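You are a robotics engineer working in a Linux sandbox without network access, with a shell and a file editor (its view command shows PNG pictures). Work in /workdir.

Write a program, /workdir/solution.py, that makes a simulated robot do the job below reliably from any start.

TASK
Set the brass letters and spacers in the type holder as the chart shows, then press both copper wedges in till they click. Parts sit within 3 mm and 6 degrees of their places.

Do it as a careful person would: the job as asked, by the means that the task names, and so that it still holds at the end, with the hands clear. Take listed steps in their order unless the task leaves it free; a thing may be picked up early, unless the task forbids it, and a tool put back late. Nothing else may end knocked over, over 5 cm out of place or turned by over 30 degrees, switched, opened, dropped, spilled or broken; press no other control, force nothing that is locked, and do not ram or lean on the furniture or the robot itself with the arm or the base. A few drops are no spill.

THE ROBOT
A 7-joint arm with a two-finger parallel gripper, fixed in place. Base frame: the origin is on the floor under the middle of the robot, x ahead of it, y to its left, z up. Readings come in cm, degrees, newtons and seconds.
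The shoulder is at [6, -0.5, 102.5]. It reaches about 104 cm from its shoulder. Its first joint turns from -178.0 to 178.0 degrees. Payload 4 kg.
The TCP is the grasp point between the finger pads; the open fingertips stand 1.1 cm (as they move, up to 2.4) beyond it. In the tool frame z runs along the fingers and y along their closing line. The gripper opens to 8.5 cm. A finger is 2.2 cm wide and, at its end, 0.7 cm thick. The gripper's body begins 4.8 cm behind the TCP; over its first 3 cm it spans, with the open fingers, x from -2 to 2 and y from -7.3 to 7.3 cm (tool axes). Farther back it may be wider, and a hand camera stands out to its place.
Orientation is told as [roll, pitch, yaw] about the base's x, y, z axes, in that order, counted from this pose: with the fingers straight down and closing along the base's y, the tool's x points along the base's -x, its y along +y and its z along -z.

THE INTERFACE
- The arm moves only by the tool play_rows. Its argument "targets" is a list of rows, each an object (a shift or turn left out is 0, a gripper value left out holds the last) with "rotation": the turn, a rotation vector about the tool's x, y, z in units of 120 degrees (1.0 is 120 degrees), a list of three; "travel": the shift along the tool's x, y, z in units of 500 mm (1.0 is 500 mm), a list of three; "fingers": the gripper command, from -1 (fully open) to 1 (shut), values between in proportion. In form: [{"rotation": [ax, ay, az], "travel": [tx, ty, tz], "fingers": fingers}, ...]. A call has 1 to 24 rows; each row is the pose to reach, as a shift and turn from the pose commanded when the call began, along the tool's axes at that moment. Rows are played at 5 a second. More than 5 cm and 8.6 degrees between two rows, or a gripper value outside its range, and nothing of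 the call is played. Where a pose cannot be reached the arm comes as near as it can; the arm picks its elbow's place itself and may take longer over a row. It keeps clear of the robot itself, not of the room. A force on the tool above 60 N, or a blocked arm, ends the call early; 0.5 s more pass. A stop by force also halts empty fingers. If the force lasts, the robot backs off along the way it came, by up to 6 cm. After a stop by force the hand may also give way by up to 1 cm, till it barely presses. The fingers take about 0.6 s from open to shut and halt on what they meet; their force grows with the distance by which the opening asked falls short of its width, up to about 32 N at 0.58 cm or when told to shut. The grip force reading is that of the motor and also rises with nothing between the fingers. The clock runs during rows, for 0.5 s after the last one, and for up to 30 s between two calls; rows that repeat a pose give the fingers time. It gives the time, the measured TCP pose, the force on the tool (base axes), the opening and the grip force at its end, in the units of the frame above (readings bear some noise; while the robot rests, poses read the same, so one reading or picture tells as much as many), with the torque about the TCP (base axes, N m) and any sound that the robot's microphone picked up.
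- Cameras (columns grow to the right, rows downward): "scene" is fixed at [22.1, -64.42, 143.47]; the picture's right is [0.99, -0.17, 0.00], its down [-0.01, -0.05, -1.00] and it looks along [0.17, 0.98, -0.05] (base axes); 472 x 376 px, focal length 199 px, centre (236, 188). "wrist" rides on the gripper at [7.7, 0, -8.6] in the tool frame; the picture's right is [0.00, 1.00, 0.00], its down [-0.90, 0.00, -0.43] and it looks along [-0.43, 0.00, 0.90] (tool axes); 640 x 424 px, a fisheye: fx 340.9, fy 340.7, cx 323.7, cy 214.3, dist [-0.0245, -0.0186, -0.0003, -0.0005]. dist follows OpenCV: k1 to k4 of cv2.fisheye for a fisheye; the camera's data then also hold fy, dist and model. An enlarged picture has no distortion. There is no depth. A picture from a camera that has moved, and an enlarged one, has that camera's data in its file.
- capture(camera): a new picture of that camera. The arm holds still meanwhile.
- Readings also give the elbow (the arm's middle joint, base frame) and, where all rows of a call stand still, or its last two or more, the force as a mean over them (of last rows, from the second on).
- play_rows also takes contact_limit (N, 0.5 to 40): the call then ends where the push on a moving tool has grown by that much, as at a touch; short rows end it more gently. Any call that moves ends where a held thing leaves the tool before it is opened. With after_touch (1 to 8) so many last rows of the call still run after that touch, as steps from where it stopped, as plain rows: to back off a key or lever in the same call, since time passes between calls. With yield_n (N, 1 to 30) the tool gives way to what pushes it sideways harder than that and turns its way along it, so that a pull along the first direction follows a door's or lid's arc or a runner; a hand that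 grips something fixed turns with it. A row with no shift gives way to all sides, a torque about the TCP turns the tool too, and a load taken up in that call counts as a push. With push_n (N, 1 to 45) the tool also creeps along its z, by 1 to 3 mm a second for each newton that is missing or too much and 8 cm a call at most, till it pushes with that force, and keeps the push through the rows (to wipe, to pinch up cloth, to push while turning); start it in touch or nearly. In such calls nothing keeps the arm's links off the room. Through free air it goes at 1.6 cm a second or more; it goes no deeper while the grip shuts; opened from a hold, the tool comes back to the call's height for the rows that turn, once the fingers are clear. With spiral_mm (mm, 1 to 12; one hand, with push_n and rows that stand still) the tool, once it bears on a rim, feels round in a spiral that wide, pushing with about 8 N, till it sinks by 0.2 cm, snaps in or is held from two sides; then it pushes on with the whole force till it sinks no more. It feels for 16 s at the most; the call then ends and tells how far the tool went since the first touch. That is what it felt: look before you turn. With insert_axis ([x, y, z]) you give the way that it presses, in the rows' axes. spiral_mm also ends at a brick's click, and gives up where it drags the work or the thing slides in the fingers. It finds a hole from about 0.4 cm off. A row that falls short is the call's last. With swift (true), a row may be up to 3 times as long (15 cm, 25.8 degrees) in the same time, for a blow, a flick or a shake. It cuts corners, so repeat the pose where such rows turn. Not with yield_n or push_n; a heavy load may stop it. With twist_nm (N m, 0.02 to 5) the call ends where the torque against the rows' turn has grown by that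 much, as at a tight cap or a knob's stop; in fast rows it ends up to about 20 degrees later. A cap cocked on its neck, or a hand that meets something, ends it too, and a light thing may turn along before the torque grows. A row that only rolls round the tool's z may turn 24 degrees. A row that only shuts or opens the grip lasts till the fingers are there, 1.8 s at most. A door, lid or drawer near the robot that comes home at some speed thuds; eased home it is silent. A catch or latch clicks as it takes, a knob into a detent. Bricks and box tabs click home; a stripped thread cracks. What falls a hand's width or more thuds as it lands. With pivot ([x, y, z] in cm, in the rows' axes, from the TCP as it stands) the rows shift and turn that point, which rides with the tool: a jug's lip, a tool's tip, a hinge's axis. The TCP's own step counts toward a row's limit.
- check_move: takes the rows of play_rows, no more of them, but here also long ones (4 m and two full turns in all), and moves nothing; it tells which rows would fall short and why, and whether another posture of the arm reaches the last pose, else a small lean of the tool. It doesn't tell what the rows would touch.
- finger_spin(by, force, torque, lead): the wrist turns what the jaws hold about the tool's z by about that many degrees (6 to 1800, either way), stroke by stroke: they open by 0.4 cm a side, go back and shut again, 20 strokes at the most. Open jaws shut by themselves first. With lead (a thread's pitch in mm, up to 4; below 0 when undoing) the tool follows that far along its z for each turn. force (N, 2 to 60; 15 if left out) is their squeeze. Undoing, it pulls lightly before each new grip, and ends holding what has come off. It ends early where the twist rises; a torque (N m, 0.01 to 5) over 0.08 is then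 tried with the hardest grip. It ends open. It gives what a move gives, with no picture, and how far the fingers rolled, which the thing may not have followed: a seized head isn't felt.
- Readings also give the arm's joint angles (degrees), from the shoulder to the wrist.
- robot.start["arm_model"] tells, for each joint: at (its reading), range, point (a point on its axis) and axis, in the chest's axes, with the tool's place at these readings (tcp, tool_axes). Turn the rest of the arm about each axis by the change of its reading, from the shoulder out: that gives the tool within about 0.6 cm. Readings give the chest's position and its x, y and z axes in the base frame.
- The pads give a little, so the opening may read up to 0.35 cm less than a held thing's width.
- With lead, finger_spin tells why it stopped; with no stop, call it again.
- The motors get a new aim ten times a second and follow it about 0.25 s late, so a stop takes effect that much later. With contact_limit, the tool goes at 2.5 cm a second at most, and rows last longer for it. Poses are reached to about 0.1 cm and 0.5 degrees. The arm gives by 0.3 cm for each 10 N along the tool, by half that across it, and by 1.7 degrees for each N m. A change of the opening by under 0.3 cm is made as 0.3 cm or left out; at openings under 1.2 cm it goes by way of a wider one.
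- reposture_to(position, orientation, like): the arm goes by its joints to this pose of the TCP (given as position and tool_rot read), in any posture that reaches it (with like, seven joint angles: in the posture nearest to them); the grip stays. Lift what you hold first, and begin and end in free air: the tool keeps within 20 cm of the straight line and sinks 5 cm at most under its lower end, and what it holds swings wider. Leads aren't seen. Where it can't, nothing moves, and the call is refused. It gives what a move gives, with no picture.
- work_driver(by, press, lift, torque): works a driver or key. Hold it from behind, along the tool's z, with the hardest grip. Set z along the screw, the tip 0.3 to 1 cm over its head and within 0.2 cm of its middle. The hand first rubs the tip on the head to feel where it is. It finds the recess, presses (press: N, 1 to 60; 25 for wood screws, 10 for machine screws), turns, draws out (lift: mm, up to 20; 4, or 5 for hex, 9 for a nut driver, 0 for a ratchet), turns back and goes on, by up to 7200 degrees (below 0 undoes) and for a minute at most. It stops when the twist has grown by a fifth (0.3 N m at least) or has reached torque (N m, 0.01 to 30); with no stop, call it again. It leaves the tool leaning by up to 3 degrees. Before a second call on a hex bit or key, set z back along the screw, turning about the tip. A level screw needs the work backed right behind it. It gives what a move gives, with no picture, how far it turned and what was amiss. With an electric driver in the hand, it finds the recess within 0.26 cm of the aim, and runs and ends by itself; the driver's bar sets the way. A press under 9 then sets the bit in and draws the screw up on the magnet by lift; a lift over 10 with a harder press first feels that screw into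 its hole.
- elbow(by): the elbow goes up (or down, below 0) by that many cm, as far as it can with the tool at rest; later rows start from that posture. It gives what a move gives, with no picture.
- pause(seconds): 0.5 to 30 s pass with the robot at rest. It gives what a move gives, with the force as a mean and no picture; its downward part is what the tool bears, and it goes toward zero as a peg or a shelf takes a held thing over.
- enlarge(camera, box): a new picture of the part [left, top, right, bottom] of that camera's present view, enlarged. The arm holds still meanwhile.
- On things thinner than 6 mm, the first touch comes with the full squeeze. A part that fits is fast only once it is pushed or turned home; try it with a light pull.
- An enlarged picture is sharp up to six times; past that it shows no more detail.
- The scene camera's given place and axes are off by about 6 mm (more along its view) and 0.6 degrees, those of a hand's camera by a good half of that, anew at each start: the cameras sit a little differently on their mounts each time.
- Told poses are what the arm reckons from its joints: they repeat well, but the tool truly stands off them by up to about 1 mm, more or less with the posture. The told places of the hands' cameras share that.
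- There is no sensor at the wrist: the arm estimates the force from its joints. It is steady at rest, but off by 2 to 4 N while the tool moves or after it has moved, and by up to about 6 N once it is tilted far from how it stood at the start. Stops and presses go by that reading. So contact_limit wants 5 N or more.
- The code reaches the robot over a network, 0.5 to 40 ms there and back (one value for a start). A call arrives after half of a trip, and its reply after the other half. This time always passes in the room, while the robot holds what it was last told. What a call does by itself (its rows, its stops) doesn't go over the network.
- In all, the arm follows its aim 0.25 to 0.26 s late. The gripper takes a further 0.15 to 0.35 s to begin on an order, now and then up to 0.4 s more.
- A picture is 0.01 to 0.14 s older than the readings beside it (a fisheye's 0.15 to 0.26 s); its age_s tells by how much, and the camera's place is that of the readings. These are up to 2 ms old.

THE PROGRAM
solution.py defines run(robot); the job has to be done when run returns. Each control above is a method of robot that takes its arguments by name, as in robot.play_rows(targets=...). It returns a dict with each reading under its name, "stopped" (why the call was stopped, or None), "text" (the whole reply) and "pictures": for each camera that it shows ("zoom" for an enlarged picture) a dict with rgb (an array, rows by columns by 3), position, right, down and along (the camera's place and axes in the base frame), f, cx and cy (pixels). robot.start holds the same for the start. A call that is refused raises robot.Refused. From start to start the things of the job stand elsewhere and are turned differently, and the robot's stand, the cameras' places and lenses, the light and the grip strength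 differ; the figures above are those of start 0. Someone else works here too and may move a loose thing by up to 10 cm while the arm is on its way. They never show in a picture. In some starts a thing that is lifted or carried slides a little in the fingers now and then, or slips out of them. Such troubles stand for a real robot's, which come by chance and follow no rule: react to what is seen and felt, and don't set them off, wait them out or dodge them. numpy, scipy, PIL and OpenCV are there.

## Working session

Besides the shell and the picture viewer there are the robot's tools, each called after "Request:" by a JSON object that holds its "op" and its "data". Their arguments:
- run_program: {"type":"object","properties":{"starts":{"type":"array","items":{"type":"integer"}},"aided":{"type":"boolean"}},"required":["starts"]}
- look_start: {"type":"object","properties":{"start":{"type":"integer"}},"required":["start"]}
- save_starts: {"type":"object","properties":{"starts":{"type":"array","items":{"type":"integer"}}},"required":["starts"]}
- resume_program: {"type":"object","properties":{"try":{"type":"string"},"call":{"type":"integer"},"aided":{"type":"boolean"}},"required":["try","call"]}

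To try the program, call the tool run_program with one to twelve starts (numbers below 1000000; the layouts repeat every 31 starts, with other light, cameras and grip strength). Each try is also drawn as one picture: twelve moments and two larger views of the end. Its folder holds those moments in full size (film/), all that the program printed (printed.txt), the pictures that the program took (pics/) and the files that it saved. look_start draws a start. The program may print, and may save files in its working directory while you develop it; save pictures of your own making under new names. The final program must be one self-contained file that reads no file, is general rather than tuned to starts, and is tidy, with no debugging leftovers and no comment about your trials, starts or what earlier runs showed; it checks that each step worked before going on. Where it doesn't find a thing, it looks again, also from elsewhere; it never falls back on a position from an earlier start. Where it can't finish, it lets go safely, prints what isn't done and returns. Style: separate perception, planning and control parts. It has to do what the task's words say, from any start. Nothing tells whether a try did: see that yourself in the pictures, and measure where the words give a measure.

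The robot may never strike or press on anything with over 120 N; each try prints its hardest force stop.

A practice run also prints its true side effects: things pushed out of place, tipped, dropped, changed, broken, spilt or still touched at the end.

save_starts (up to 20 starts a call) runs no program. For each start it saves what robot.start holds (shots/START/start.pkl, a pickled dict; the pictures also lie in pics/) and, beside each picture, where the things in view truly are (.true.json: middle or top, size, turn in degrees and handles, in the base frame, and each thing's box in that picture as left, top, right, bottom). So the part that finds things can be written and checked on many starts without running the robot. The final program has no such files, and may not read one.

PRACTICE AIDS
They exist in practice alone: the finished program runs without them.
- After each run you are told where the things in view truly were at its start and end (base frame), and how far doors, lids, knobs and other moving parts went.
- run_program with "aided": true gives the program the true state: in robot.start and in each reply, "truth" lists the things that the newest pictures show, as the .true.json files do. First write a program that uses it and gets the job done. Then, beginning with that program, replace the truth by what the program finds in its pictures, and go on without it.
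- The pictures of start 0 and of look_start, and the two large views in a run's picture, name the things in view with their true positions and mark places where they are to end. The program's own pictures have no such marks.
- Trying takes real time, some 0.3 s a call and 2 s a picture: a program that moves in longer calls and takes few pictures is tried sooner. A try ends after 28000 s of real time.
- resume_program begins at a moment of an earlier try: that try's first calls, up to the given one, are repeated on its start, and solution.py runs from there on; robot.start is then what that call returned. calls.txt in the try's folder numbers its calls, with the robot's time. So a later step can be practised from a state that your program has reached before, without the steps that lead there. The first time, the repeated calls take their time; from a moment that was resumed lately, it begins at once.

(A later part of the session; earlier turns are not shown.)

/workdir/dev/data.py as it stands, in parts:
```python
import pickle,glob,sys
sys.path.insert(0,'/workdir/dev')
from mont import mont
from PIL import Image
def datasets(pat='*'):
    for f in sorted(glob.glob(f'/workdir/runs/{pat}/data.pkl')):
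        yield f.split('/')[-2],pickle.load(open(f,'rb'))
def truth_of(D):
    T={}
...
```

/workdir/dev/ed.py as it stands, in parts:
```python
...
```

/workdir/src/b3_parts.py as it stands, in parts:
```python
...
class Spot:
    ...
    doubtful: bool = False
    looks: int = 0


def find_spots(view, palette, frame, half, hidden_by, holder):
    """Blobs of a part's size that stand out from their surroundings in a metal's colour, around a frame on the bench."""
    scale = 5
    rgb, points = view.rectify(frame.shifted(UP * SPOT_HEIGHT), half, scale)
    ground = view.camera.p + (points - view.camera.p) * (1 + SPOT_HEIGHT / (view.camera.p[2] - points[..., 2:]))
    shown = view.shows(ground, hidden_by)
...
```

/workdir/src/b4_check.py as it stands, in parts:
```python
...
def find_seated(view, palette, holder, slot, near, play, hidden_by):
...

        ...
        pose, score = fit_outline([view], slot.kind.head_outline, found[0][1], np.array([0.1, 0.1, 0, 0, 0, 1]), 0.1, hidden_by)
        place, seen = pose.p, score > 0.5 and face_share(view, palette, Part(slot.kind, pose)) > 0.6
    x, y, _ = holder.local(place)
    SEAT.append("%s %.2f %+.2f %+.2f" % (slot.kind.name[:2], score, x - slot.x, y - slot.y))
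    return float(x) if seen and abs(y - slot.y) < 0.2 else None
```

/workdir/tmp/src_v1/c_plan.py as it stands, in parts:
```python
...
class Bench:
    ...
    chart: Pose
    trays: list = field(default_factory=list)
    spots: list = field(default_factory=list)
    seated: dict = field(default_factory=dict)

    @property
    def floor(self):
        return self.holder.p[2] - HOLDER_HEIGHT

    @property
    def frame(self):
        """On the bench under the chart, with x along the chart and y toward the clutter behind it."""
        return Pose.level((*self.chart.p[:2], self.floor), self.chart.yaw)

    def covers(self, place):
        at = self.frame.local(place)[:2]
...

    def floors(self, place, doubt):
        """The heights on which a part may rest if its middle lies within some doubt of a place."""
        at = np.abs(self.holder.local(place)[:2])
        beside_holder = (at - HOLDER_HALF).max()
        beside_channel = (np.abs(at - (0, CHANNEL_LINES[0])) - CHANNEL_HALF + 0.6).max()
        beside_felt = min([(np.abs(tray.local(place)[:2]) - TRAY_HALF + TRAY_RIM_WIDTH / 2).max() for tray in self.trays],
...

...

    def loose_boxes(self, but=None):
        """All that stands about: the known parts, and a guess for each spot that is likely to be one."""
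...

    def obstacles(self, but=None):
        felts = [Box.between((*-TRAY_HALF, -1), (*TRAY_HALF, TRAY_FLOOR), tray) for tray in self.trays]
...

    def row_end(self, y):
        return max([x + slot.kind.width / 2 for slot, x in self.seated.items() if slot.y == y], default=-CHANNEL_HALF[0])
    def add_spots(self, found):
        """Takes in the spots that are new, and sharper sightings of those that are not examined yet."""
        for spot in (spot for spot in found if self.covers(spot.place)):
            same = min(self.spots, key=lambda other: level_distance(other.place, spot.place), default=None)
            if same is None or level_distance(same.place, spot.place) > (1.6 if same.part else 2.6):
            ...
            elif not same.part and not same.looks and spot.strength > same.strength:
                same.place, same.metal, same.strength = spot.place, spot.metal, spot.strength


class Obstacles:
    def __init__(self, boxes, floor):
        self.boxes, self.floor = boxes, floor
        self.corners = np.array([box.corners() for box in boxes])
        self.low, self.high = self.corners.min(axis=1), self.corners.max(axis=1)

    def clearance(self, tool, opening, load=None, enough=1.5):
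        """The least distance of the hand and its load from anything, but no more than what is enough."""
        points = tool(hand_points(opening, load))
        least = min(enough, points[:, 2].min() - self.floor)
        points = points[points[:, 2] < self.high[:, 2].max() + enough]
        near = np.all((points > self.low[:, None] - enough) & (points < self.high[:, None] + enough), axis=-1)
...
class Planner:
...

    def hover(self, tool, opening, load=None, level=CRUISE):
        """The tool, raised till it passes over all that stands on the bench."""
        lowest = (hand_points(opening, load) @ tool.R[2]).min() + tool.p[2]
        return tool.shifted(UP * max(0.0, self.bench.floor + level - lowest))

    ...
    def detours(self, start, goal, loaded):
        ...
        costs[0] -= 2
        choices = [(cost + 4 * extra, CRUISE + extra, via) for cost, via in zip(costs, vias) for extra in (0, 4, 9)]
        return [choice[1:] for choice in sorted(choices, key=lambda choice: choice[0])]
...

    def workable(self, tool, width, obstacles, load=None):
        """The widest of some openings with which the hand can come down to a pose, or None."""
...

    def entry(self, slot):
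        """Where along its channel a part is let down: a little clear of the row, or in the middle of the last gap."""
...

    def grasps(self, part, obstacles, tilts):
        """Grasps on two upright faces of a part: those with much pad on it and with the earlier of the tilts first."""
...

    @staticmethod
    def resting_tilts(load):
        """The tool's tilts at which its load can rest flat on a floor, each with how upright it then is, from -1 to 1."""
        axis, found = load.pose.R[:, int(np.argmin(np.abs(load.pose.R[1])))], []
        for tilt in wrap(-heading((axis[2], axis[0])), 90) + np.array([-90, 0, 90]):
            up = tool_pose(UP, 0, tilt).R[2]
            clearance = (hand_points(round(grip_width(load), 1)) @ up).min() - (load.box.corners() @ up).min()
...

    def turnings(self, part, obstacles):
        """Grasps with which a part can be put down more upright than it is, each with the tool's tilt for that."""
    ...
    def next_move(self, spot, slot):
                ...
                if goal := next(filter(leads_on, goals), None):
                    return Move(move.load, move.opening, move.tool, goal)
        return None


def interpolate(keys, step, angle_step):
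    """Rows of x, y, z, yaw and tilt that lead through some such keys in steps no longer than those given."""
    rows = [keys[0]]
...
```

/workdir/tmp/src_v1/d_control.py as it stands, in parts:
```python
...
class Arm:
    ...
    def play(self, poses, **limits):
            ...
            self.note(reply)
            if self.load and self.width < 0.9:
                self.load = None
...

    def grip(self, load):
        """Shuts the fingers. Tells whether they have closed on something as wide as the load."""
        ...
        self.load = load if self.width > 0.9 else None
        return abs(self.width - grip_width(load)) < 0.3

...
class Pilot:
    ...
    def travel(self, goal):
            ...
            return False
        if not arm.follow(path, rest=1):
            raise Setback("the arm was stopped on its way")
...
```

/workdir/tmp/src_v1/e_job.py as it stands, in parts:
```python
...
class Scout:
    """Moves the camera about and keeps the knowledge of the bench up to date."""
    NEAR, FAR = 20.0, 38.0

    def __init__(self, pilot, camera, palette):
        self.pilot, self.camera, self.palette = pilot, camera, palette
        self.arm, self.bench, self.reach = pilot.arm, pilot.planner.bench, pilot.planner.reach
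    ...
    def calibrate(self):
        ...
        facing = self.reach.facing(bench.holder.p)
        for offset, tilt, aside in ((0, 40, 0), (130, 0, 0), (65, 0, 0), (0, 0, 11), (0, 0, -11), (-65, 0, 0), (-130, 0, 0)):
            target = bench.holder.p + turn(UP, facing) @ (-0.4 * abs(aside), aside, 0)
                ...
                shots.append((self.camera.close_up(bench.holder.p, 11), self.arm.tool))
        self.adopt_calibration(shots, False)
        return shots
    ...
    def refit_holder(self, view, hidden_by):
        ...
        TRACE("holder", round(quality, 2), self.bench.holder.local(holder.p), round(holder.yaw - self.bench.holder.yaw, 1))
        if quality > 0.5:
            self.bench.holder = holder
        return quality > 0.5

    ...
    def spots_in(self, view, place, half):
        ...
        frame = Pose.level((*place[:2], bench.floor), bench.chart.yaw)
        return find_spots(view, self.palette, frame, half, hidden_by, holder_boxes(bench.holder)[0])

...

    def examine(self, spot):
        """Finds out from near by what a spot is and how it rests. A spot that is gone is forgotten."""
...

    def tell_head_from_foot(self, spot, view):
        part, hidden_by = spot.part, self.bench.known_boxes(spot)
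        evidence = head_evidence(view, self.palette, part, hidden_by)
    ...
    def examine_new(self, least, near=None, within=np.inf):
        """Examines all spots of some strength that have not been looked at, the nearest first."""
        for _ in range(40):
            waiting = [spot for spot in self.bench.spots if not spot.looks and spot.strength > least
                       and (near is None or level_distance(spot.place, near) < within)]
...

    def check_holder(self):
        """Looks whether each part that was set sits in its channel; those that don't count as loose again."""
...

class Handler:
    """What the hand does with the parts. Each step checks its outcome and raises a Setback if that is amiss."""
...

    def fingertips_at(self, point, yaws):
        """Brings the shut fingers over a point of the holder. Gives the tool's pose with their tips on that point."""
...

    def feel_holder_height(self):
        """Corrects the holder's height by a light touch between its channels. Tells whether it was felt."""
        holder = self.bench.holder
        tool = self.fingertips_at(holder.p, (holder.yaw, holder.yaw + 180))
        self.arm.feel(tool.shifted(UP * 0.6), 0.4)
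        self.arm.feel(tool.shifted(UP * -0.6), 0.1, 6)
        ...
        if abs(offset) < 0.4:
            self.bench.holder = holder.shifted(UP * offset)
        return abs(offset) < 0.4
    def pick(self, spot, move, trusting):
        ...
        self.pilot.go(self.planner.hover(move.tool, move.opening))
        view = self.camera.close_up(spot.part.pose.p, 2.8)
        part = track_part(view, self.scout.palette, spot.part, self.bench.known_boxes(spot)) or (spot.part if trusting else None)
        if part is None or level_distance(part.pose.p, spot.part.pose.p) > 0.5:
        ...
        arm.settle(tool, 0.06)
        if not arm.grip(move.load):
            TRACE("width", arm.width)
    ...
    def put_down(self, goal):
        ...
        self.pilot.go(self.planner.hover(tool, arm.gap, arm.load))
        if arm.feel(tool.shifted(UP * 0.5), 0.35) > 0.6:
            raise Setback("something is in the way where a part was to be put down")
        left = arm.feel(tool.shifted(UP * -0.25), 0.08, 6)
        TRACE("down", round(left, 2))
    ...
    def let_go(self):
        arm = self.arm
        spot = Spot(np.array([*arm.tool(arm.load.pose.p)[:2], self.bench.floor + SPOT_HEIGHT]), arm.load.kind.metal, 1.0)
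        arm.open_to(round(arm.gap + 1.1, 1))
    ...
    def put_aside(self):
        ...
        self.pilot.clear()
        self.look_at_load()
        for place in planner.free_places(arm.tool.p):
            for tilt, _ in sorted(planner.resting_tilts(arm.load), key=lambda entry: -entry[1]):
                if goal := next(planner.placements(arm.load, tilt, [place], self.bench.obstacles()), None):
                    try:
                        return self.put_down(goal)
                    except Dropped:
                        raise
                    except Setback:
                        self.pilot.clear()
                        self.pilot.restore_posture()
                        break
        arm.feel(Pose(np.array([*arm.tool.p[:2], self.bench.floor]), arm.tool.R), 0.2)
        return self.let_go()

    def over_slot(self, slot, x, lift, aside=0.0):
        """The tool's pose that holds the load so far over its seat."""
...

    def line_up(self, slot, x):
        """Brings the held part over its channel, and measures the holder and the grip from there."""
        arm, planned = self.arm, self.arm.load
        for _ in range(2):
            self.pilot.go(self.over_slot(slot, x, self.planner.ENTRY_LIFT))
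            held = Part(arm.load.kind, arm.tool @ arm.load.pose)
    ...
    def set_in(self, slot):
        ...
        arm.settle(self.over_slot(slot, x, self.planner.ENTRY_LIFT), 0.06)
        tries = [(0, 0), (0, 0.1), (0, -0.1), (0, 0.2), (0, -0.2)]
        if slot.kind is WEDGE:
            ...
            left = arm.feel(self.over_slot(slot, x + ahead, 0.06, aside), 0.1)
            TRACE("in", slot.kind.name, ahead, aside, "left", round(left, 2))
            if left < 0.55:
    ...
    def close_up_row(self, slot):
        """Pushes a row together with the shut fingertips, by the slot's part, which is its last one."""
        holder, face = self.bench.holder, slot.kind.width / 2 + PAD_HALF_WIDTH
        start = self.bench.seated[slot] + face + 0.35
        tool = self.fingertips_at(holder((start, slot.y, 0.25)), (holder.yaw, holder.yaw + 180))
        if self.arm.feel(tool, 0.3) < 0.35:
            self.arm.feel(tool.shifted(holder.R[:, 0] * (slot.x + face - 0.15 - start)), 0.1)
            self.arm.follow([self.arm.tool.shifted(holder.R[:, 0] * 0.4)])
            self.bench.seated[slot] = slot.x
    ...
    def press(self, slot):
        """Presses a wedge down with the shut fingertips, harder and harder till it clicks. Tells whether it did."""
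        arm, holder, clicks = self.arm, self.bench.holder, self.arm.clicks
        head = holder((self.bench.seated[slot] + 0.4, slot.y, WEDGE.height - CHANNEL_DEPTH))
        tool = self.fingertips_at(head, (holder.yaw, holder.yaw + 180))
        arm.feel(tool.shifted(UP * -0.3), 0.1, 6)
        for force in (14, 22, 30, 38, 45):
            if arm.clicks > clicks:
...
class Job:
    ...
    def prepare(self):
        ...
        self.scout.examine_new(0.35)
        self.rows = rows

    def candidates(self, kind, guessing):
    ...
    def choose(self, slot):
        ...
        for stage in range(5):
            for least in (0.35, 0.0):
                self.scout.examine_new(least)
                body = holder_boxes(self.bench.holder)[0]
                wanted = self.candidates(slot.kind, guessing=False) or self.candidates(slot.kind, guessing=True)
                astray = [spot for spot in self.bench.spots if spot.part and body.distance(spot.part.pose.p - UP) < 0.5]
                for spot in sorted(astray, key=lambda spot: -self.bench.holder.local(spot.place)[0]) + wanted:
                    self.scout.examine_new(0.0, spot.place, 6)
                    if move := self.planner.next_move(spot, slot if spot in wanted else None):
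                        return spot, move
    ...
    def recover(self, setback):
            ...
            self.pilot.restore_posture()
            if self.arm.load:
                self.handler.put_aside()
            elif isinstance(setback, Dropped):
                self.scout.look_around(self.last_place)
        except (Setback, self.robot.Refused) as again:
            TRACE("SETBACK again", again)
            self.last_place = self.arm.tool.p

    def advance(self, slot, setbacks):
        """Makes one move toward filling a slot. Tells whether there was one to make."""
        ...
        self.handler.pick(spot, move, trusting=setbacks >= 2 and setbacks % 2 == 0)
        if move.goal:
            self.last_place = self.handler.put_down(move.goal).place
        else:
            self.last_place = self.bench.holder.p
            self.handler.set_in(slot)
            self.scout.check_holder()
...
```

View /workdir/tmp/m.png

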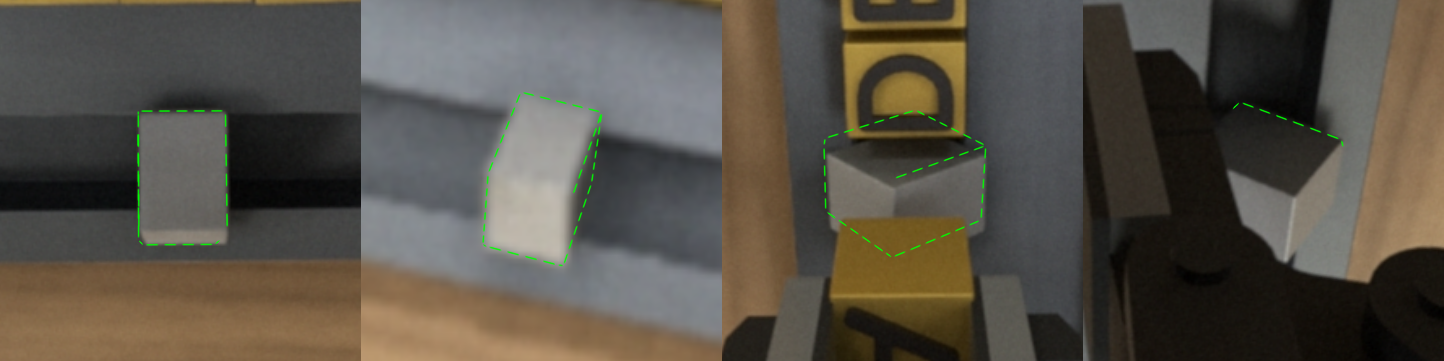

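```bash
cd /workdir && grep -h "\] holder" runs/01[78]*/log.txt | awk '{print $4}' | sort -n | uniq -c | tr '\n' ';' ; grep -B3 -A3 "holder 0.[56]" runs/01[78]*/log.txt | cut -c1-170; python3 - <<'EOF'
exec(open('dev/ed.py').read())
edit('src/b3_parts.py',[("""    looks: int = 0

""","""    looks: int = 0

    @property
    def promise(self):
        \"\"\"Grey things abound, so a steel spot counts for less.\"\"\"
        return self.strength - 0.25 * (self.metal == "steel")

""")])
edit('src/b4_check.py',[("""        place, seen = pose.p, score > 0.5 and face_share(view, palette, Part(slot.kind, pose)) > 0.6
""","""        place, seen = pose.p, score > 0.5 and face_share(view, palette, Part(slot.kind, pose)) > 0.6
        if seen and slot.kind is SPACER:
            head = pose(grid(span(0.5, 0.1), span(0.7, 0.1), (SPACER.height / 2,)))[None]
            grey = holder_colour(view, holder, hidden_by)
            seen = grey is not None and palette.steel_on(view.sample(head), grey).mean() > 0.7
""")])
edit('src/c_plan.py',[
("""    trays: list = field(default_factory=list)
""","""    rows: list = field(default_factory=list)
    trays: list = field(default_factory=list)
"""),
("""    def covers(self, place):""","""    @property
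    def cruise(self):
        \"\"\"The height over the bench at which the hand passes over all parts.\"\"\"
        return max([CRUISE, *(box.corners()[:, 2].max() + 1 - self.floor for box in self.loose_boxes())])

    def beside_holder(self, place):
        \"\"\"How far a place lies outside the holder's outline.\"\"\"
        return float((np.abs(self.holder.local(place)[:2]) - HOLDER_HALF).max())

    def covers(self, place):"""),
("""        at = np.abs(self.holder.local(place)[:2])
        beside_holder = (at - HOLDER_HALF).max()
""","""        at, beside_holder = np.abs(self.holder.local(place)[:2]), self.beside_holder(place)
"""),
(("    def loose_boxes(self","    def obstacles"),'''    def screens(self, but=None):
        """What can hide a part's edges."""
        return self.known_boxes(but) + [box.grown(-0.1) for box in holder_boxes(self.holder)]

    def loose_boxes(self, but=None):
        """All that stands about: the known parts, and a guess for each spot that is likely to be one."""
        boxes = self.known_boxes(but)
        for spot in self.spots:
            if spot is not but and not spot.part and (spot.metal != "steel" or not spot.looks):
                top = max(self.floors(spot.place, 1.2)) + 2.8
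                boxes.append(Box.between((-1.3, -1.3, self.floor), (1.3, 1.3, top), Pose.level((*spot.place[:2], 0), 0)))
        return boxes

'''),
("""        for spot in (spot for spot in found if self.covers(spot.place)):
""","""        for spot in found:
            if not self.covers(spot.place) or (self.beside_holder(spot.place) < 1 and spot.strength < 0.35):
                continue
"""),
("""                same.place, same.metal, same.strength = spot.place, spot.metal, spot.strength

""","""                same.place, same.metal, same.strength = spot.place, spot.metal, spot.strength

    def reseat(self, found):
        \"\"\"Keeps the slots that were found filled, up to each row's first gap. Gives those that no longer count.\"\"\"
        before, self.seated = self.seated, {}
        for row in self.rows:
            self.seated.update((slot, found[slot]) for slot in itertools.takewhile(found.__contains__, row))
        gained = [slot.part_at(self.holder, x).box for slot, x in self.seated.items() if slot not in before]
        self.spots[:] = [spot for spot in self.spots if all(box.distance(spot.place) > 0.2 for box in gained)]
        lost = [slot for slot in before if slot not in self.seated]
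        self.spots += [Spot.over(slot.part_at(self.holder, before[slot]), self.floor) for slot in lost]
        return lost

"""),
("""    def hover(self, tool, opening, load=None, level=CRUISE):""","""    def hover(self, tool, opening, load=None, level=None):"""),
("max(0.0, self.bench.floor + level - lowest)","max(0.0, self.bench.floor + (level or self.bench.cruise) - lowest)"),
("""        choices = [(cost + 4 * extra, CRUISE + extra, via)""","""        cruise = self.bench.cruise
        choices = [(cost + 4 * extra, cruise + extra, via)"""),
(("    def workable(","    def entry("),'''    def workable(self, tool, width, obstacles, load=None, margin=0.2):
        """The widest of some openings with which the hand can come down to a pose, or None."""
        if self.reach.allows(tool) and self.reach.allows(self.hover(tool, round(width, 1), load, CRUISE)):
            for extra in (1.6, 1.1, 0.7):
                if obstacles.clearance(tool, round(width + extra, 1)) > margin:
                    return round(width + extra, 1)
        return None

'''),
(("    def grasps(","    @staticmethod\n    def resting_tilts"),'''    def grasps(self, part, obstacles, tilts, daring=False):
        """Grasps on two opposite faces of a part: those with much pad on it and with the earlier of the tilts first.

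        Daring grasps may be askew, shallow and close to other things.
        """
        floor, options = part.pose.p[2] - part.half_height, []
        heights = np.arange(2 * part.half_height - 0.28, 0.3, -0.14) if daring else (0.35, 0.75, 1.25)
        skews, steepest, least = ((0, 12, -12, 24, -24), 0.6, 0.25) if daring else ((0,), 0.3, 0.7)
        for axis, side, skew in itertools.product(np.flatnonzero(np.abs(part.pose.R[2]) < steepest), (-90, 90), skews):
            normal = part.pose.R[:, axis]
            closing = turn(UP, heading(normal) + skew)[:, 0]
            pose = Pose(part.pose.p, Rotation.align_vectors([closing], [normal])[0].as_matrix() @ part.pose.R)
            yaw, width = heading(closing) + side, 2 * part.kind.half[axis]
            extent = 2 * np.abs(closing @ part.pose.R) @ part.kind.half
            for tilt, ahead, height in itertools.product(tilts, (0, -0.3, 0.3, -0.8, 0.8), heights):
                tip = part.pose.p + turn(UP, yaw)[:, 0] * ahead
                tip[2] = floor + height + PAD_HALF_WIDTH * abs(np.sin(np.radians(tilt)))
                R = tool_pose(tip, yaw, tilt).R
                tool = Pose(tip - R[:, 2] * tip_length(width), R)
                load = Part(part.kind, tool.inverse() @ pose)
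                cover = pad_cover(load, width)
                if cover > least:
                    flaws = 0.15 * tilts.index(tilt) + abs(ahead) / 5 + angle_between(closing, normal) / 30
                    options.append((min(cover, 1.8) - flaws, tool, load, extent))
        for _, tool, load, extent in sorted(options, key=lambda entry: -entry[0]):
            if opening := self.workable(tool, extent, obstacles, load, 0.05 if daring else 0.2):
                yield Move(load, opening, tool)

'''),
("""                    return Move(move.load, move.opening, move.tool, goal)
        return None
""","""                    return Move(move.load, move.opening, move.tool, goal)
        for move in itertools.islice(self.grasps(part, obstacles, (0, 25, -20), daring=True), 6):
            if goal := self.disposal(move.load, tool_angles(move.tool)[1], places, obstacles):
                return Move(move.load, move.opening, move.tool, goal)
        return None
"""),
("""    def turnings(""",'''    def disposal(self, load, tilt, places, obstacles):
        """Any way to leave the load: as upright as it can be put, or else as the tool holds it at this tilt."""
        flat = [tilt for tilt, _ in sorted(self.resting_tilts(load), key=lambda entry: -entry[1])]
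        return next((goal for tilt in [*flat, tilt] for goal in self.placements(load, tilt, places, obstacles)), None)

    def turnings('''),
])
edit('src/b3_parts.py',[("""    @property
    def promise(self):""","""    @staticmethod
    def over(part, floor):
        return Spot(np.array([*part.pose.p[:2], floor + SPOT_HEIGHT]), part.kind.metal, 1.0)

    @property
    def promise(self):""")])
edit('src/d_control.py',[("if self.load and self.width < 0.9:","if self.load and (self.width < 0.9 or \"left the tool\" in reply[\"text\"]):"),
("""    def grip(self, load):""","""    def grip(self, load, tolerance):"""),
("abs(self.width - grip_width(load)) < 0.3","abs(self.width - grip_width(load)) < tolerance")])
edit('src/e_job.py',[
(("        for offset, tilt, aside in","        self.adopt_calibration(shots, False)"),'''        for offset, aside, tilts in self.CALIBRATION_VIEWS:
            target = bench.holder.p + turn(UP, facing) @ (-0.4 * abs(aside), aside, 0)
            yaws = [facing + offset + extra for extra in (0, 15, -15)]
            if any(self.pilot.look_at(target, distance, yaws, tilts) for distance in (23, 27, 32)):
                shots.append((self.camera.close_up(bench.holder.p, 11), self.arm.tool))
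'''),
("""    NEAR, FAR = 20.0, 38.0
""","""    NEAR, FAR = 20.0, 38.0
    CALIBRATION_VIEWS = ((0, 0, (40, 28)), (130, 0, (0,)), (65, 0, (0,)), (0, 12, (0, 14, 28)), (0, -12, (0, 14, 28)),
                         (-65, 0, (0,)), (-130, 0, (0,)))
"""),
("hidden_by, holder_boxes(bench.holder)[0])","hidden_by, bench.holder)"),
(("    def examine(self, spot):","    def tell_head_from_foot"),'''    def sight(self, spot):
        """Tells whether a spot shows from here, and notes its place and what else is near."""
        seen = self.spots_in(self.camera.wide(), spot.place, (10, 10))
        same = min(seen, key=lambda other: level_distance(other.place, spot.place), default=None)
        there = same is not None and level_distance(same.place, spot.place) < 2.4
        if there:
            spot.place, spot.metal = same.place, same.metal
        self.bench.add_spots([other for other in seen if other.strength > 0.35])
        return there

    def examine(self, spot):
        """Finds out from near by what a spot is and how it rests. A spot that is gone is forgotten."""
        spot.part, spot.looks = None, spot.looks + 1
        crowded = any(box.distance(spot.place) < 2.5 for box in self.bench.fixtures() + self.bench.known_boxes(spot))
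        sightings, misses = [], 0
        self.free_view()
        for first in (0, 75, -75, 140)[:4 if crowded else 2]:
            if not self.pilot.look_at(spot.place, self.NEAR, self.yaws(spot.place, first), (0, 48, 12, 38)):
                continue
            if self.sight(spot):
                sightings.append((self.camera.close_up(spot.place, 3.3), spot.place))
                if self.identify(spot, sightings, crowded):
                    return
            elif (misses := misses + 1) > crowded:
                TRACE("gone", spot.metal, self.bench.frame.local(spot.place), round(spot.strength, 2))
                self.bench.spots.remove(spot)
                return

    def fit_flat(self, view, spot, places):
        """(part, quality) for a spot's part resting flat at each of some (place, floor), the best first."""
        fits = [(*identify_part(view, self.palette, place, spot.metal, floor, self.bench.screens(spot)), floor)
                for place, floor in places]
        return sorted(((part, quality) for part, quality, floor in fits if part and floor in self.bench.floors(part.pose.p, 0.4)),
                      key=lambda entry: -entry[1])

    def fit_tumbled(self, sightings, spot, guesses):
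        """(part, quality, leaning) for a spot's part from several sides, however it rests."""
        views, places = zip(*sightings)
        kinds = sorted(KINDS_OF[spot.metal], key=lambda kind: kind.width)
        part, quality = find_tumbled_block(views, self.palette, meeting_point(views, places), kinds[1::3] or kinds,
                                           guesses, self.bench.screens(spot))
        if part is None or part.pose.p[2] - part.half_height < self.bench.floor - 0.3:
            return None, 0.0, False
        TRACE("  tumbled", part.kind.name, part.pose.p, part.pose.R[2], round(quality, 2))
        floors = [floor for floor in self.bench.floors(part.pose.p, 0.4) if abs(part.pose.p[2] - part.half_height - floor) < 0.25]
        if np.abs(part.pose.R[2]).max() > np.cos(np.radians(5)):
            for flat, _ in self.fit_flat(views[-1], spot, [(part.pose.p, floor) for floor in floors]):
                if level_distance(flat.pose.p, part.pose.p) < 0.3:
                    return flat, quality, False
        return part, quality, True

    def identify(self, spot, sightings, crowded):
        """Fits a part to a spot. Where it may lean or lie on something else, that takes two sightings."""
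        bench, view = self.bench, sightings[-1][0]
        sight = (view.camera.p - spot.place) / (view.camera.p[2] - spot.place[2])
        fits = self.fit_flat(view, spot, [(spot.place + sight * (floor - bench.floor), floor) for floor in bench.floors(spot.place, 1.2)])
        (part, quality), leaning = fits[0] if fits else (None, 0.0), False
        least = 0.72 if len(sightings) < 2 else 0.62
        if crowded and (quality < 0.72 or bench.beside_holder(spot.place) < 1.2):
            if len(sightings) < 2:
                TRACE("exam1", spot.metal, round(spot.strength, 2), bench.frame.local(spot.place), round(quality, 2))
                return False
            part, quality, leaning = self.fit_tumbled(sightings[-3:], spot, [part for part, _ in fits])
            least = 0.68 - 0.05 * (len(sightings) - 1)
        TRACE("exam", spot.metal, round(spot.strength, 2), bench.frame.local(spot.place), part and (part.kind.name, part.pose.p, round(part.pose.R[2, 2], 1), round(level_heading(part.pose))), round(quality, 2), leaning)
        if quality < least or any(box.distance(part.pose.p) < 0.3 for box in bench.known_boxes(spot)):
            return False
        spot.part, spot.leaning, spot.doubtful = part, leaning, quality < 0.7
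        spot.place = np.array([*part.pose.p[:2], spot.place[2]])
        if not leaning and not (part.upright and part.kind.strokes and glyph_score(view, part) > 0.6):
            self.tell_head_from_foot(spot, view)
        return True

'''),
("part, hidden_by = spot.part, self.bench.known_boxes(spot)","part, hidden_by = spot.part, self.bench.screens(spot)"),
("not spot.looks and spot.strength > least","not spot.looks and spot.promise > least"),
("of some strength that","of some promise that"),
(("    def check_holder(self):","class Handler"),'''    def look_across_holder(self, attempt):
        """A close view across the channels, with the holder's pose corrected; None if there is none."""
        bench = self.bench
        facing = self.reach.facing(bench.holder.p)
        across = min((bench.holder.yaw + 90, bench.holder.yaw - 90), key=lambda yaw: abs(wrap(yaw - facing)))
        lean, tilts = ((0, (0, 50)), (12, (0, 50)), (-12, (50, -8, 0)), (0, (-8, 50)))[attempt]
        if not self.pilot.look_at(bench.holder.p, self.NEAR, [across + lean], tilts):
            return None
        view = self.camera.close_up(bench.holder.p, 8.2)
        if self.refit_holder(view, bench.known_boxes()):
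            return view
        self.locate_holder()
        return None

    def read_row(self, view, row, found):
        """Adds to found where the parts of a row sit: those that were set, and the next ones if they are there."""
        bench, end = self.bench, -CHANNEL_HALF[0]
        for slot in row:
            near = found.get(slot, bench.seated.get(slot, end + slot.kind.width / 2 + 0.3))
            if slot not in found:
                hidden_by = [box.grown(-0.1) for box in bench.seated_boxes(slot)]
                if (x := find_seated(view, self.palette, bench.holder, slot, near, 0.65, hidden_by)) is not None:
                    found[slot] = near = x
                elif slot not in bench.seated:
                    return
            end = near + slot.kind.width / 2

    def check_holder(self):
        """Looks which parts sit in their channels. All else on the holder counts as loose."""
        bench, found, views = self.bench, {}, []
        self.free_view()
        for attempt in range(4):
            if view := self.look_across_holder(attempt):
                views.append(view)
                for row in bench.rows:
                    self.read_row(view, row, found)
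                TRACE("seat", " | ".join(SEAT)); SEAT.clear()
                if all(slot in found for slot in bench.seated):
                    break
        if not views:
            raise Setback("the holder could not be looked at")
        lost = bench.reseat(found)
        bench.add_spots([spot for spot in self.spots_in(views[-1], bench.holder.p, (9, 7)) if bench.beside_holder(spot.place) < 1.5])
        if lost:
            raise Setback("a part doesn't sit in its channel")

    def find_dropped(self, place):
        """Looks for a part that fell near a place, from more sides until one more is known."""
        def count():
            return len(self.bench.known_boxes())

        before = count()
        for first in (0, 60, -60):
            self.look_around(place, first)
            if first == 0 and self.bench.beside_holder(place) < 8:
                self.check_holder()
            self.examine_new(0.1, place, 14)
            if count() > before:
                return


'''),
("""        view = self.camera.close_up(spot.part.pose.p, 2.8)
        part = track_part(view, self.scout.palette, spot.part, self.bench.known_boxes(spot)) or""","""        view = self.camera.close_up(spot.part.pose.p, 2.8)
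        part = track_part(view, self.scout.palette, spot.part, self.bench.screens(spot)) or"""),
("if not arm.grip(move.load):","if not arm.grip(move.load, 0.7 if spot.leaning else 0.3):"),
("""        if arm.feel(tool.shifted(UP * 0.5), 0.35) > 0.6:""","""        if arm.feel(tool.shifted(UP * 0.9), 0.35) > 0.5:"""),
("left = arm.feel(tool.shifted(UP * -0.25), 0.08, 6)","left = arm.feel(tool.shifted(UP * -0.8), 0.08, 6)"),
("spot = Spot(np.array([*arm.tool(arm.load.pose.p)[:2], self.bench.floor + SPOT_HEIGHT]), arm.load.kind.metal, 1.0)",
 "spot = Spot.over(Part(arm.load.kind, arm.tool @ arm.load.pose), self.bench.floor)"),
(("        for place in planner.free_places(arm.tool.p):","        arm.feel(Pose(np.array([*arm.tool.p[:2]"),'''        for place in planner.free_places(arm.tool.p):
            if goal := planner.disposal(arm.load, tool_angles(arm.tool)[1], [place], self.bench.obstacles()):
                try:
                    return self.put_down(goal)
                except Dropped:
                    raise
                except Setback:
                    self.pilot.clear()
                    self.pilot.restore_posture()
'''),
(("    def over_slot(","    def line_up"),'''    def over_slot(self, slot, x, lift, aside=0.0, twist=0.0):
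        """The tool's pose that holds the load so far over its seat."""
        pose = slot.part_at(self.bench.holder, x, lift).pose @ Pose.level((0, aside, 0), twist)
        return pose @ self.arm.load.pose.inverse()

'''),
(("        tries = [(0, 0), (0, 0.1)","            TRACE(\"in\""),'''        tries = [(0, 0, 0), (0, 0.1, 0), (0, -0.1, 0), (0, 0, 1.5), (0, 0, -1.5), (0, 0.2, 0), (0, -0.2, 0)]
        if slot.kind is WEDGE:
            tries[1:1] = [(0.15, 0, 0), (-0.15, 0, 0)]
        for ahead, aside, twist in tries:
            ready = self.over_slot(slot, x + ahead, CHANNEL_DEPTH + 0.35, aside, twist)
            if arm.feel(ready, 0.25) > 0.4:
                raise Setback("something is in the way over the channel")
            arm.settle(ready)
            left = arm.feel(self.over_slot(slot, x + ahead, 0.06, aside, twist), 0.1)
'''),
("""TRACE("in", slot.kind.name, ahead, aside,""","""TRACE("in", slot.kind.name, ahead, aside, twist,"""),
(("    def fingertips_at(","    def feel_holder_height"),'''    def fingertips_at(self, point):
        """Brings the shut fingers over a point given in the holder's frame. Gives the tool's pose with their tips there."""
        def pose(yaw):
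            return tool_pose(self.bench.holder(point) + UP * tip_length(0), self.bench.holder.yaw + yaw)

        yaw = min((0, 180), key=lambda yaw: abs(self.planner.reach.joints(pose(yaw))[0][6]))
        self.pilot.clear()
        self.arm.opening = 0.0
        self.come_over_holder(lambda: self.planner.hover(pose(yaw), 0.0), point)
        self.arm.settle(self.planner.hover(pose(yaw), 0.0), 0.08)
        return pose(yaw)

    def come_over_holder(self, goal, point):
        """Goes to a pose over the holder and measures the holder from there. goal gives that pose for the holder as known."""
        arm = self.arm
        for _ in range(2):
            self.pilot.go(goal())
            held = [Part(arm.load.kind, arm.tool @ arm.load.pose).box.grown(0.2)] if arm.load else []
            view = self.camera.close_up(self.bench.holder((point[0], point[1] / 2, 0)), 7.5)
            if self.scout.refit_holder(view, held + self.bench.known_boxes()):
                return
            self.scout.locate_holder()
        raise Setback("the holder was not made out from above")

'''),
("""        holder = self.bench.holder
        tool = self.fingertips_at(holder.p, (holder.yaw, holder.yaw + 180))
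""","""        tool = self.fingertips_at((0, 0, 0))
"""),
("self.bench.holder = holder.shifted(UP * offset)","self.bench.holder = self.bench.holder.shifted(UP * offset)"),
(("        for _ in range(2):\n            self.pilot.go(self.over_slot","        self.look_at_load()\n        slid"),'''        self.come_over_holder(lambda: self.over_slot(slot, x, self.planner.ENTRY_LIFT), (x, slot.y))
'''),
("""        holder, face = self.bench.holder, slot.kind.width / 2 + PAD_HALF_WIDTH
        start = self.bench.seated[slot] + face + 0.35
        tool = self.fingertips_at(holder((start, slot.y, 0.25)), (holder.yaw, holder.yaw + 180))
""","""        face = slot.kind.width / 2 + PAD_HALF_WIDTH
        start = self.bench.seated[slot] + face + 0.35
        tool = self.fingertips_at((start, slot.y, 0.25))
        along = self.bench.holder.R[:, 0]
"""),
("tool.shifted(holder.R[:, 0] * (slot.x + face","tool.shifted(along * (slot.x + face"),
("self.arm.tool.shifted(holder.R[:, 0] * 0.4)","self.arm.tool.shifted(along * 0.4)"),
("""        arm, holder, clicks = self.arm, self.bench.holder, self.arm.clicks
        head = holder((self.bench.seated[slot] + 0.4, slot.y, WEDGE.height - CHANNEL_DEPTH))
        tool = self.fingertips_at(head, (holder.yaw, holder.yaw + 180))
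        arm.feel(tool.shifted(UP * -0.3), 0.1, 6)
""","""        arm, clicks = self.arm, self.arm.clicks
        tool = self.fingertips_at((self.bench.seated[slot] + 0.4, slot.y, WEDGE.height - CHANNEL_DEPTH))
        if arm.feel(tool.shifted(UP * -0.6), 0.1, 6) < 0.15:
            raise Setback("the fingertips didn't meet the wedge")
"""),
("""        self.rows = rows
""","""        self.rows = self.bench.rows = rows
"""),
("for least in (0.35, 0.0):","for least in (0.35, 0.1, -1):"),
(("                body = holder_boxes(self.bench.holder)[0]","                    if move :="),'''                wanted = self.candidates(slot.kind, guessing=False) or self.candidates(slot.kind, guessing=True)
                for spot in self.bench.astray() + wanted:
                    self.scout.examine_new(-1, spot.place, 5)
'''),
("self.scout.look_around(self.last_place)\n","self.scout.find_dropped(self.last_place)\n            elif self.bench.beside_holder(self.last_place) < 3:\n                pass\n"),
("""        if move.goal:
            self.last_place = self.handler.put_down(move.goal).place
""","""        if move.goal:
            self.last_place = self.handler.put_down(move.goal).place
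            if self.bench.beside_holder(spot.place) < 1:
                self.scout.check_holder()
"""),
])
edit('src/e_job.py',[(("            if self.arm.load:\n                self.handler.put_aside()\n            elif isinstance","        except (Setback, self.robot.Refused) as again"),'''            if isinstance(setback, Dropped):
                self.scout.find_dropped(self.last_place)
            elif self.arm.load:
                self.handler.put_aside()
                self.scout.check_holder()
'''),
("""            TRACE("SETBACK again", again)
            self.last_place = self.arm.tool.p
""","""            TRACE("SETBACK again", again)
            if isinstance(again, Dropped):
                self.recover(again)
""")])
edit('src/c_plan.py',[("""    def row_end(self, y):""",'''    def astray(self):
        """The known parts that lie loose on the holder: those on top first, then from the handle's end."""
        spots = [spot for spot in self.spots if spot.part and self.beside_holder(spot.part.pose.p) < 0.5]
        return sorted(spots, key=lambda spot: (-round(spot.part.pose.p[2] - self.holder.p[2]), -self.holder.local(spot.place)[0]))

    def row_end(self, y):''')])
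EOF
dev/build.sh; python3 dev/plan_test.py
```

```text
      1 0.55;      2 0.77;      1 0.78;      3 0.79;      6 0.8;      8 0.81;     19 0.82;     28 0.83;     28 0.84;     27 0.85;     17 0.86;     10 0.87;      3 0.88;      6 0.89;      2 0.9;runs/017_start6/log.txt-[386 p98] held H steady 0.79 slid 0.83 [0.05 0.   0.  ] 0.1
runs/017_start6/log.txt-[401 p98] in H 0 0 left 0.04
runs/017_start6/log.txt-[404 p98] slide 0.07
runs/017_start6/log.txt:[410 p99] holder 0.55 [-0.06  0.06  0.  ] 0.0
runs/017_start6/log.txt-[410 p99] seat sp 0.81 +0.07 +0.02 | D 0.84 +0.10 +0.06 | N 0.90 +0.07 +0.06 | A 0.90 +0.09 +0.06 | H 0.88 +0.02 +0.06
runs/017_start6/log.txt-[410 p99] move spacer [57.74  8.01 90.09] open 3.4 [-246.   -0.] None
runs/017_start6/log.txt-[414 p100] track spacer 0.89 1.0
2335 solution.py
009_start33 2 s:I D:m15I N:I A:m25I H:I s:m0I s:I E:I D:m25I A:I M:I s:I w:f-38I w:m0f-33I 3s
009_start34 2 s:I D:m15I N:I A:m25I H:I s:I s:I E:m0I D:m25I A:m0I M:I s:I w:f57I w:f-33I 2s
009_start36 2 s:I D:I N:I A:I H:I s:I s:m15I E:m15I D:I A:m41I M:m15I s:I w:f57I w:m0f57I 3s
009_start38 2 s:m15I D:I N:I A:I H:I s:I s:I E:I D:I A:m0I M:I s:I w:m0f-33I w:m15f57I 3s
010_start31 2 s:I D:m15I N:I A:I H:I s:m0f-28I s:I E:m15I D:I A:I M:I s:I w:m15f57I w:m15f-33I 5s
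010_start32 2 s:I D:m15I N:I A:m25I H:I s:m15I s:I E:I D:I A:I M:I s:I w:m15f-28I w:m0f-33I 4s
010_start35 2 s:I D:I N:I A:I H:I s:I E:m15I D:I A:I M:I s:m0I w:f-33I s:I w:f-33I 3s
010_start37 2 s:I D:I N:I A:m15I H:I s:I s:I E:I D:I A:I M:m25I s:I w:m0f-28I w:m0f57I 4s
010_start39 2 s:m15I D:I N:I A:m0I H:I s:I s:I E:m15I D:m15I A:I M:I s:I w:m0f57I w:f-33I 3s
010_start40 2 s:I D:I N:m15I A:m0I H:I s:I s:I E:I D:I A:I M:I s:I w:f-33I w:f-33I 2s
010_start41 2 s:I D:I N:I A:m15I H:I s:I s:I E:m25I D:I A:m33I M:m33I s:m15I w:f57I w:f-33I 3s
010_start42 2 s:I D:m25I N:I A:I H:I s:I s:I E:m33I D:I A:I M:m25I s:I w:m15f-33I w:f-33I 3s
```

```bash
cd /workdir && cat > tmp/t.py <<'EOF'
exec(open('/workdir/dev/lib.py').read())
g=load_pics('017_start6'); H=Pose.level((34.24,37.11,90.59),-45)
ims=[]
for n in (99,95):
    v=g(n); h,q=fit_holder(v,H,.6,3,rise=0); print(n,h.p,h.yaw,q,v.tool.p)
    im=v.rgb.clip(0,255).astype(np.uint8).copy(); draw(im,v,HOLDER_OUTLINE,h); ims.append(im)
save(ims,2)
EOF
python3 tmp/t.py
```

```text
99 [34.27 37.21 90.59] -44.91913251923493 0.5135041191269003 [34.95 37.78 99.94]
95 [34.3  37.14 90.59] -44.96622402330713 0.7805648831678369 [35.02 37.83 99.97]
```

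View /workdir/tmp/m.png

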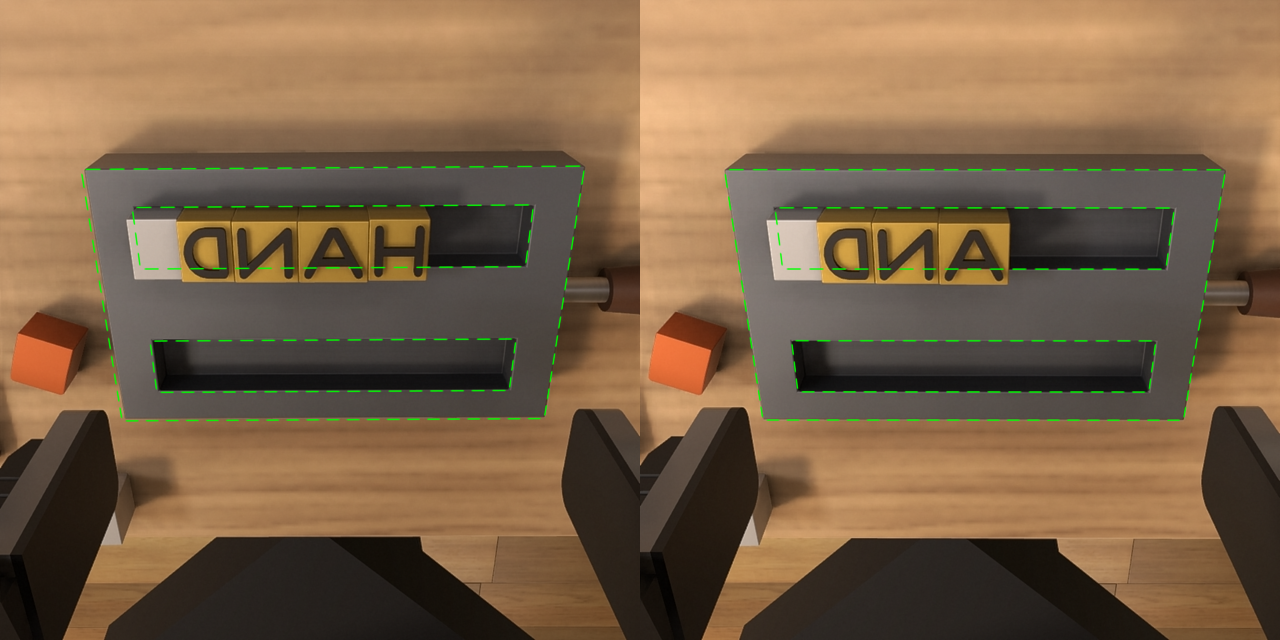

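```bash
cd /workdir && python3 - <<'EOF'
exec(open('dev/ed.py').read())
edit('src/d_control.py',[("if not arm.follow(path, rest=1):","if not arm.follow(path, rest=2):")])
edit('src/e_job.py',[("""        if quality > 0.5:
            self.bench.holder = holder
        return quality > 0.5""","""        if quality > 0.6:
            self.bench.holder = holder
        return quality > 0.6""")])
EOF
cat > dev/inject.py <<'EOF'

_RNG = np.random.default_rng(int(time.time() * 1000) % 100000)
_LEFT = [7]
_pick = Handler.pick
def pick(self, spot, move, trusting):
    _pick(self, spot, move, trusting)
    b, arm = self.bench, self.arm
    if _LEFT[0] <= 0 or _RNG.random() > 0.33:
        return
    _LEFT[0] -= 1
    r = _RNG.random()
    if r < 0.65:
        p = b.holder((_RNG.uniform(-7.5, 8), _RNG.uniform(-4.5, 4.5), 0))
    elif r < 0.85 and b.trays:
        t = b.trays[_RNG.integers(len(b.trays))]
        a = _RNG.uniform(-1, 1); s = np.sign(t.local(b.holder.p)[0])
        p = t((s * (9.6 + _RNG.uniform(-1, 1)), a * 6, 0))
    else:
        p = b.holder((_RNG.uniform(8, 15), _RNG.uniform(-1.5, 1.5), 0))
    yaw = self.planner.reach.facing(p) + _RNG.uniform(-90, 90) if _RNG.random() < 0.5 else b.holder.yaw + 180 * _RNG.integers(2) + _RNG.normal() * 8
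    tool = tool_pose((*p[:2], b.floor), yaw, _RNG.choice([0, 0, 15, 30]))
    tool = tool.shifted((p - tool(arm.load.pose.p)) * (1, 1, 0))
    if self.pilot.travel(self.planner.hover(tool, arm.gap, arm.load)):
        TRACE("INJECT", arm.load.kind.name, b.holder.local(p))
        arm.open_to(round(arm.gap + 0.9, 1))
        arm.opening = 0.0
        arm.play([arm.tool] * 3)
        raise Dropped("injected")
Handler.pick = pick
EOF
cat > dev/build.sh <<'EOF'
#!/bin/bash
cd /workdir && cat src/*.py dev/trace.py $1 > solution.py && python3 -m pyflakes solution.py 2>/dev/null; python3 -c "import ast;ast.parse(open('/workdir/solution.py').read())" && wc -l solution.py
EOF
dev/build.sh dev/inject.py; python3 -m pyflakes --version
```

```text
2364 solution.py
python3.13: No module named pyflakes
```

```bash
cd /workdir && cat > dev/lint.py <<'EOF'
import ast,sys,builtins,symtable,re
src=open(sys.argv[1]).read(); tree=ast.parse(src)
top=symtable.symtable(src,'s','exec'); defined={s.get_name() for s in top.get_symbols() if s.is_assigned() or s.is_imported() or s.is_namespace()}|set(dir(builtins))
used=set()
def walk(t):
    for s in t.get_symbols():
        if s.is_referenced() and (s.is_global() or t is top):
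            used.add(s.get_name())
            if s.get_name() not in defined: print('undefined',s.get_name(),t.get_name())
        if t is not top and t.get_type()=='function' and s.is_local() and not s.is_referenced() and not s.is_parameter() and s.get_name()!='_':
            if not any(s.get_name() in [x.get_name() for x in c.get_symbols()] for c in t.get_children()): print('unused local',s.get_name(),t.get_name())
    for c in t.get_children(): walk(c)
walk(top)
print('unused globals',[n for n in defined-set(dir(builtins))-used])
import numpy as np,cv2,itertools
from scipy.spatial.transform import Rotation
known=set(dir(np))|set(dir(np.ndarray))|set(dir(cv2))|set(dir(itertools))|set(dir(Rotation))|set(dir(list))|set(dir(dict))|set(dir(str))|set(dir(np.linalg))
own=set(); loads=set()
for n in ast.walk(tree):
    if isinstance(n,ast.FunctionDef): own.add(n.name)
    if isinstance(n,ast.Attribute): (own if isinstance(n.ctx,ast.Store) else loads).add(n.attr)
    if isinstance(n,ast.ClassDef):
        for b in n.body:
            for x in ast.walk(b) if isinstance(b,(ast.Assign,ast.AnnAssign)) else []:
                if isinstance(x,ast.Name) and isinstance(x.ctx,ast.Store): own.add(x.id)
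print('unknown attrs',sorted(loads-known-own)); print('unused attrs',sorted(a for a in own-loads-used if not a.startswith('__') and len(re.findall(r'\b'+a+r'\b',src))<2))
EOF
sed -i 's#python3 -m pyflakes solution.py 2>/dev/null#python3 dev/lint.py solution.py#' dev/build.sh; dev/build.sh dev/inject.py
```

```text
unused local ring of_rectangles
unused local inner finger_blocks
unused local tip finger_blocks
unused local points crop
unused local direction edge_maps
unused local amount edge_maps
unused local shown find_spots
unused local core find_spots
unused local ring find_spots
unused local kernels find_spots
unused local rest find_block
unused local axes find_tumbled_block
unused local ring room
unused local gained reseat
unused local level path
unused local cruise detours
unused local offset calibrate
unused local first read_chart
unused local sight identify
unused local attempt do
unused globals []
unknown attrs ['Refused', 'capture', 'choice', 'default_rng', 'enlarge', 'equations', 'fun', 'integers', 'neighbors', 'normal', 'play_rows', 'reposture_to', 'simplices', 'start', 'time', 'uniform', 'write']
unused attrs []
2364 solution.py
```

```bash
cd /workdir && sed -i "/unused local/d; /s.is_local() and not s.is_referenced/d" dev/lint.py && dev/build.sh dev/inject.py
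```

```text
unused globals []
unknown attrs ['Refused', 'capture', 'choice', 'default_rng', 'enlarge', 'equations', 'fun', 'integers', 'neighbors', 'normal', 'play_rows', 'reposture_to', 'simplices', 'start', 'time', 'uniform', 'write']
unused attrs []
2364 solution.py
```

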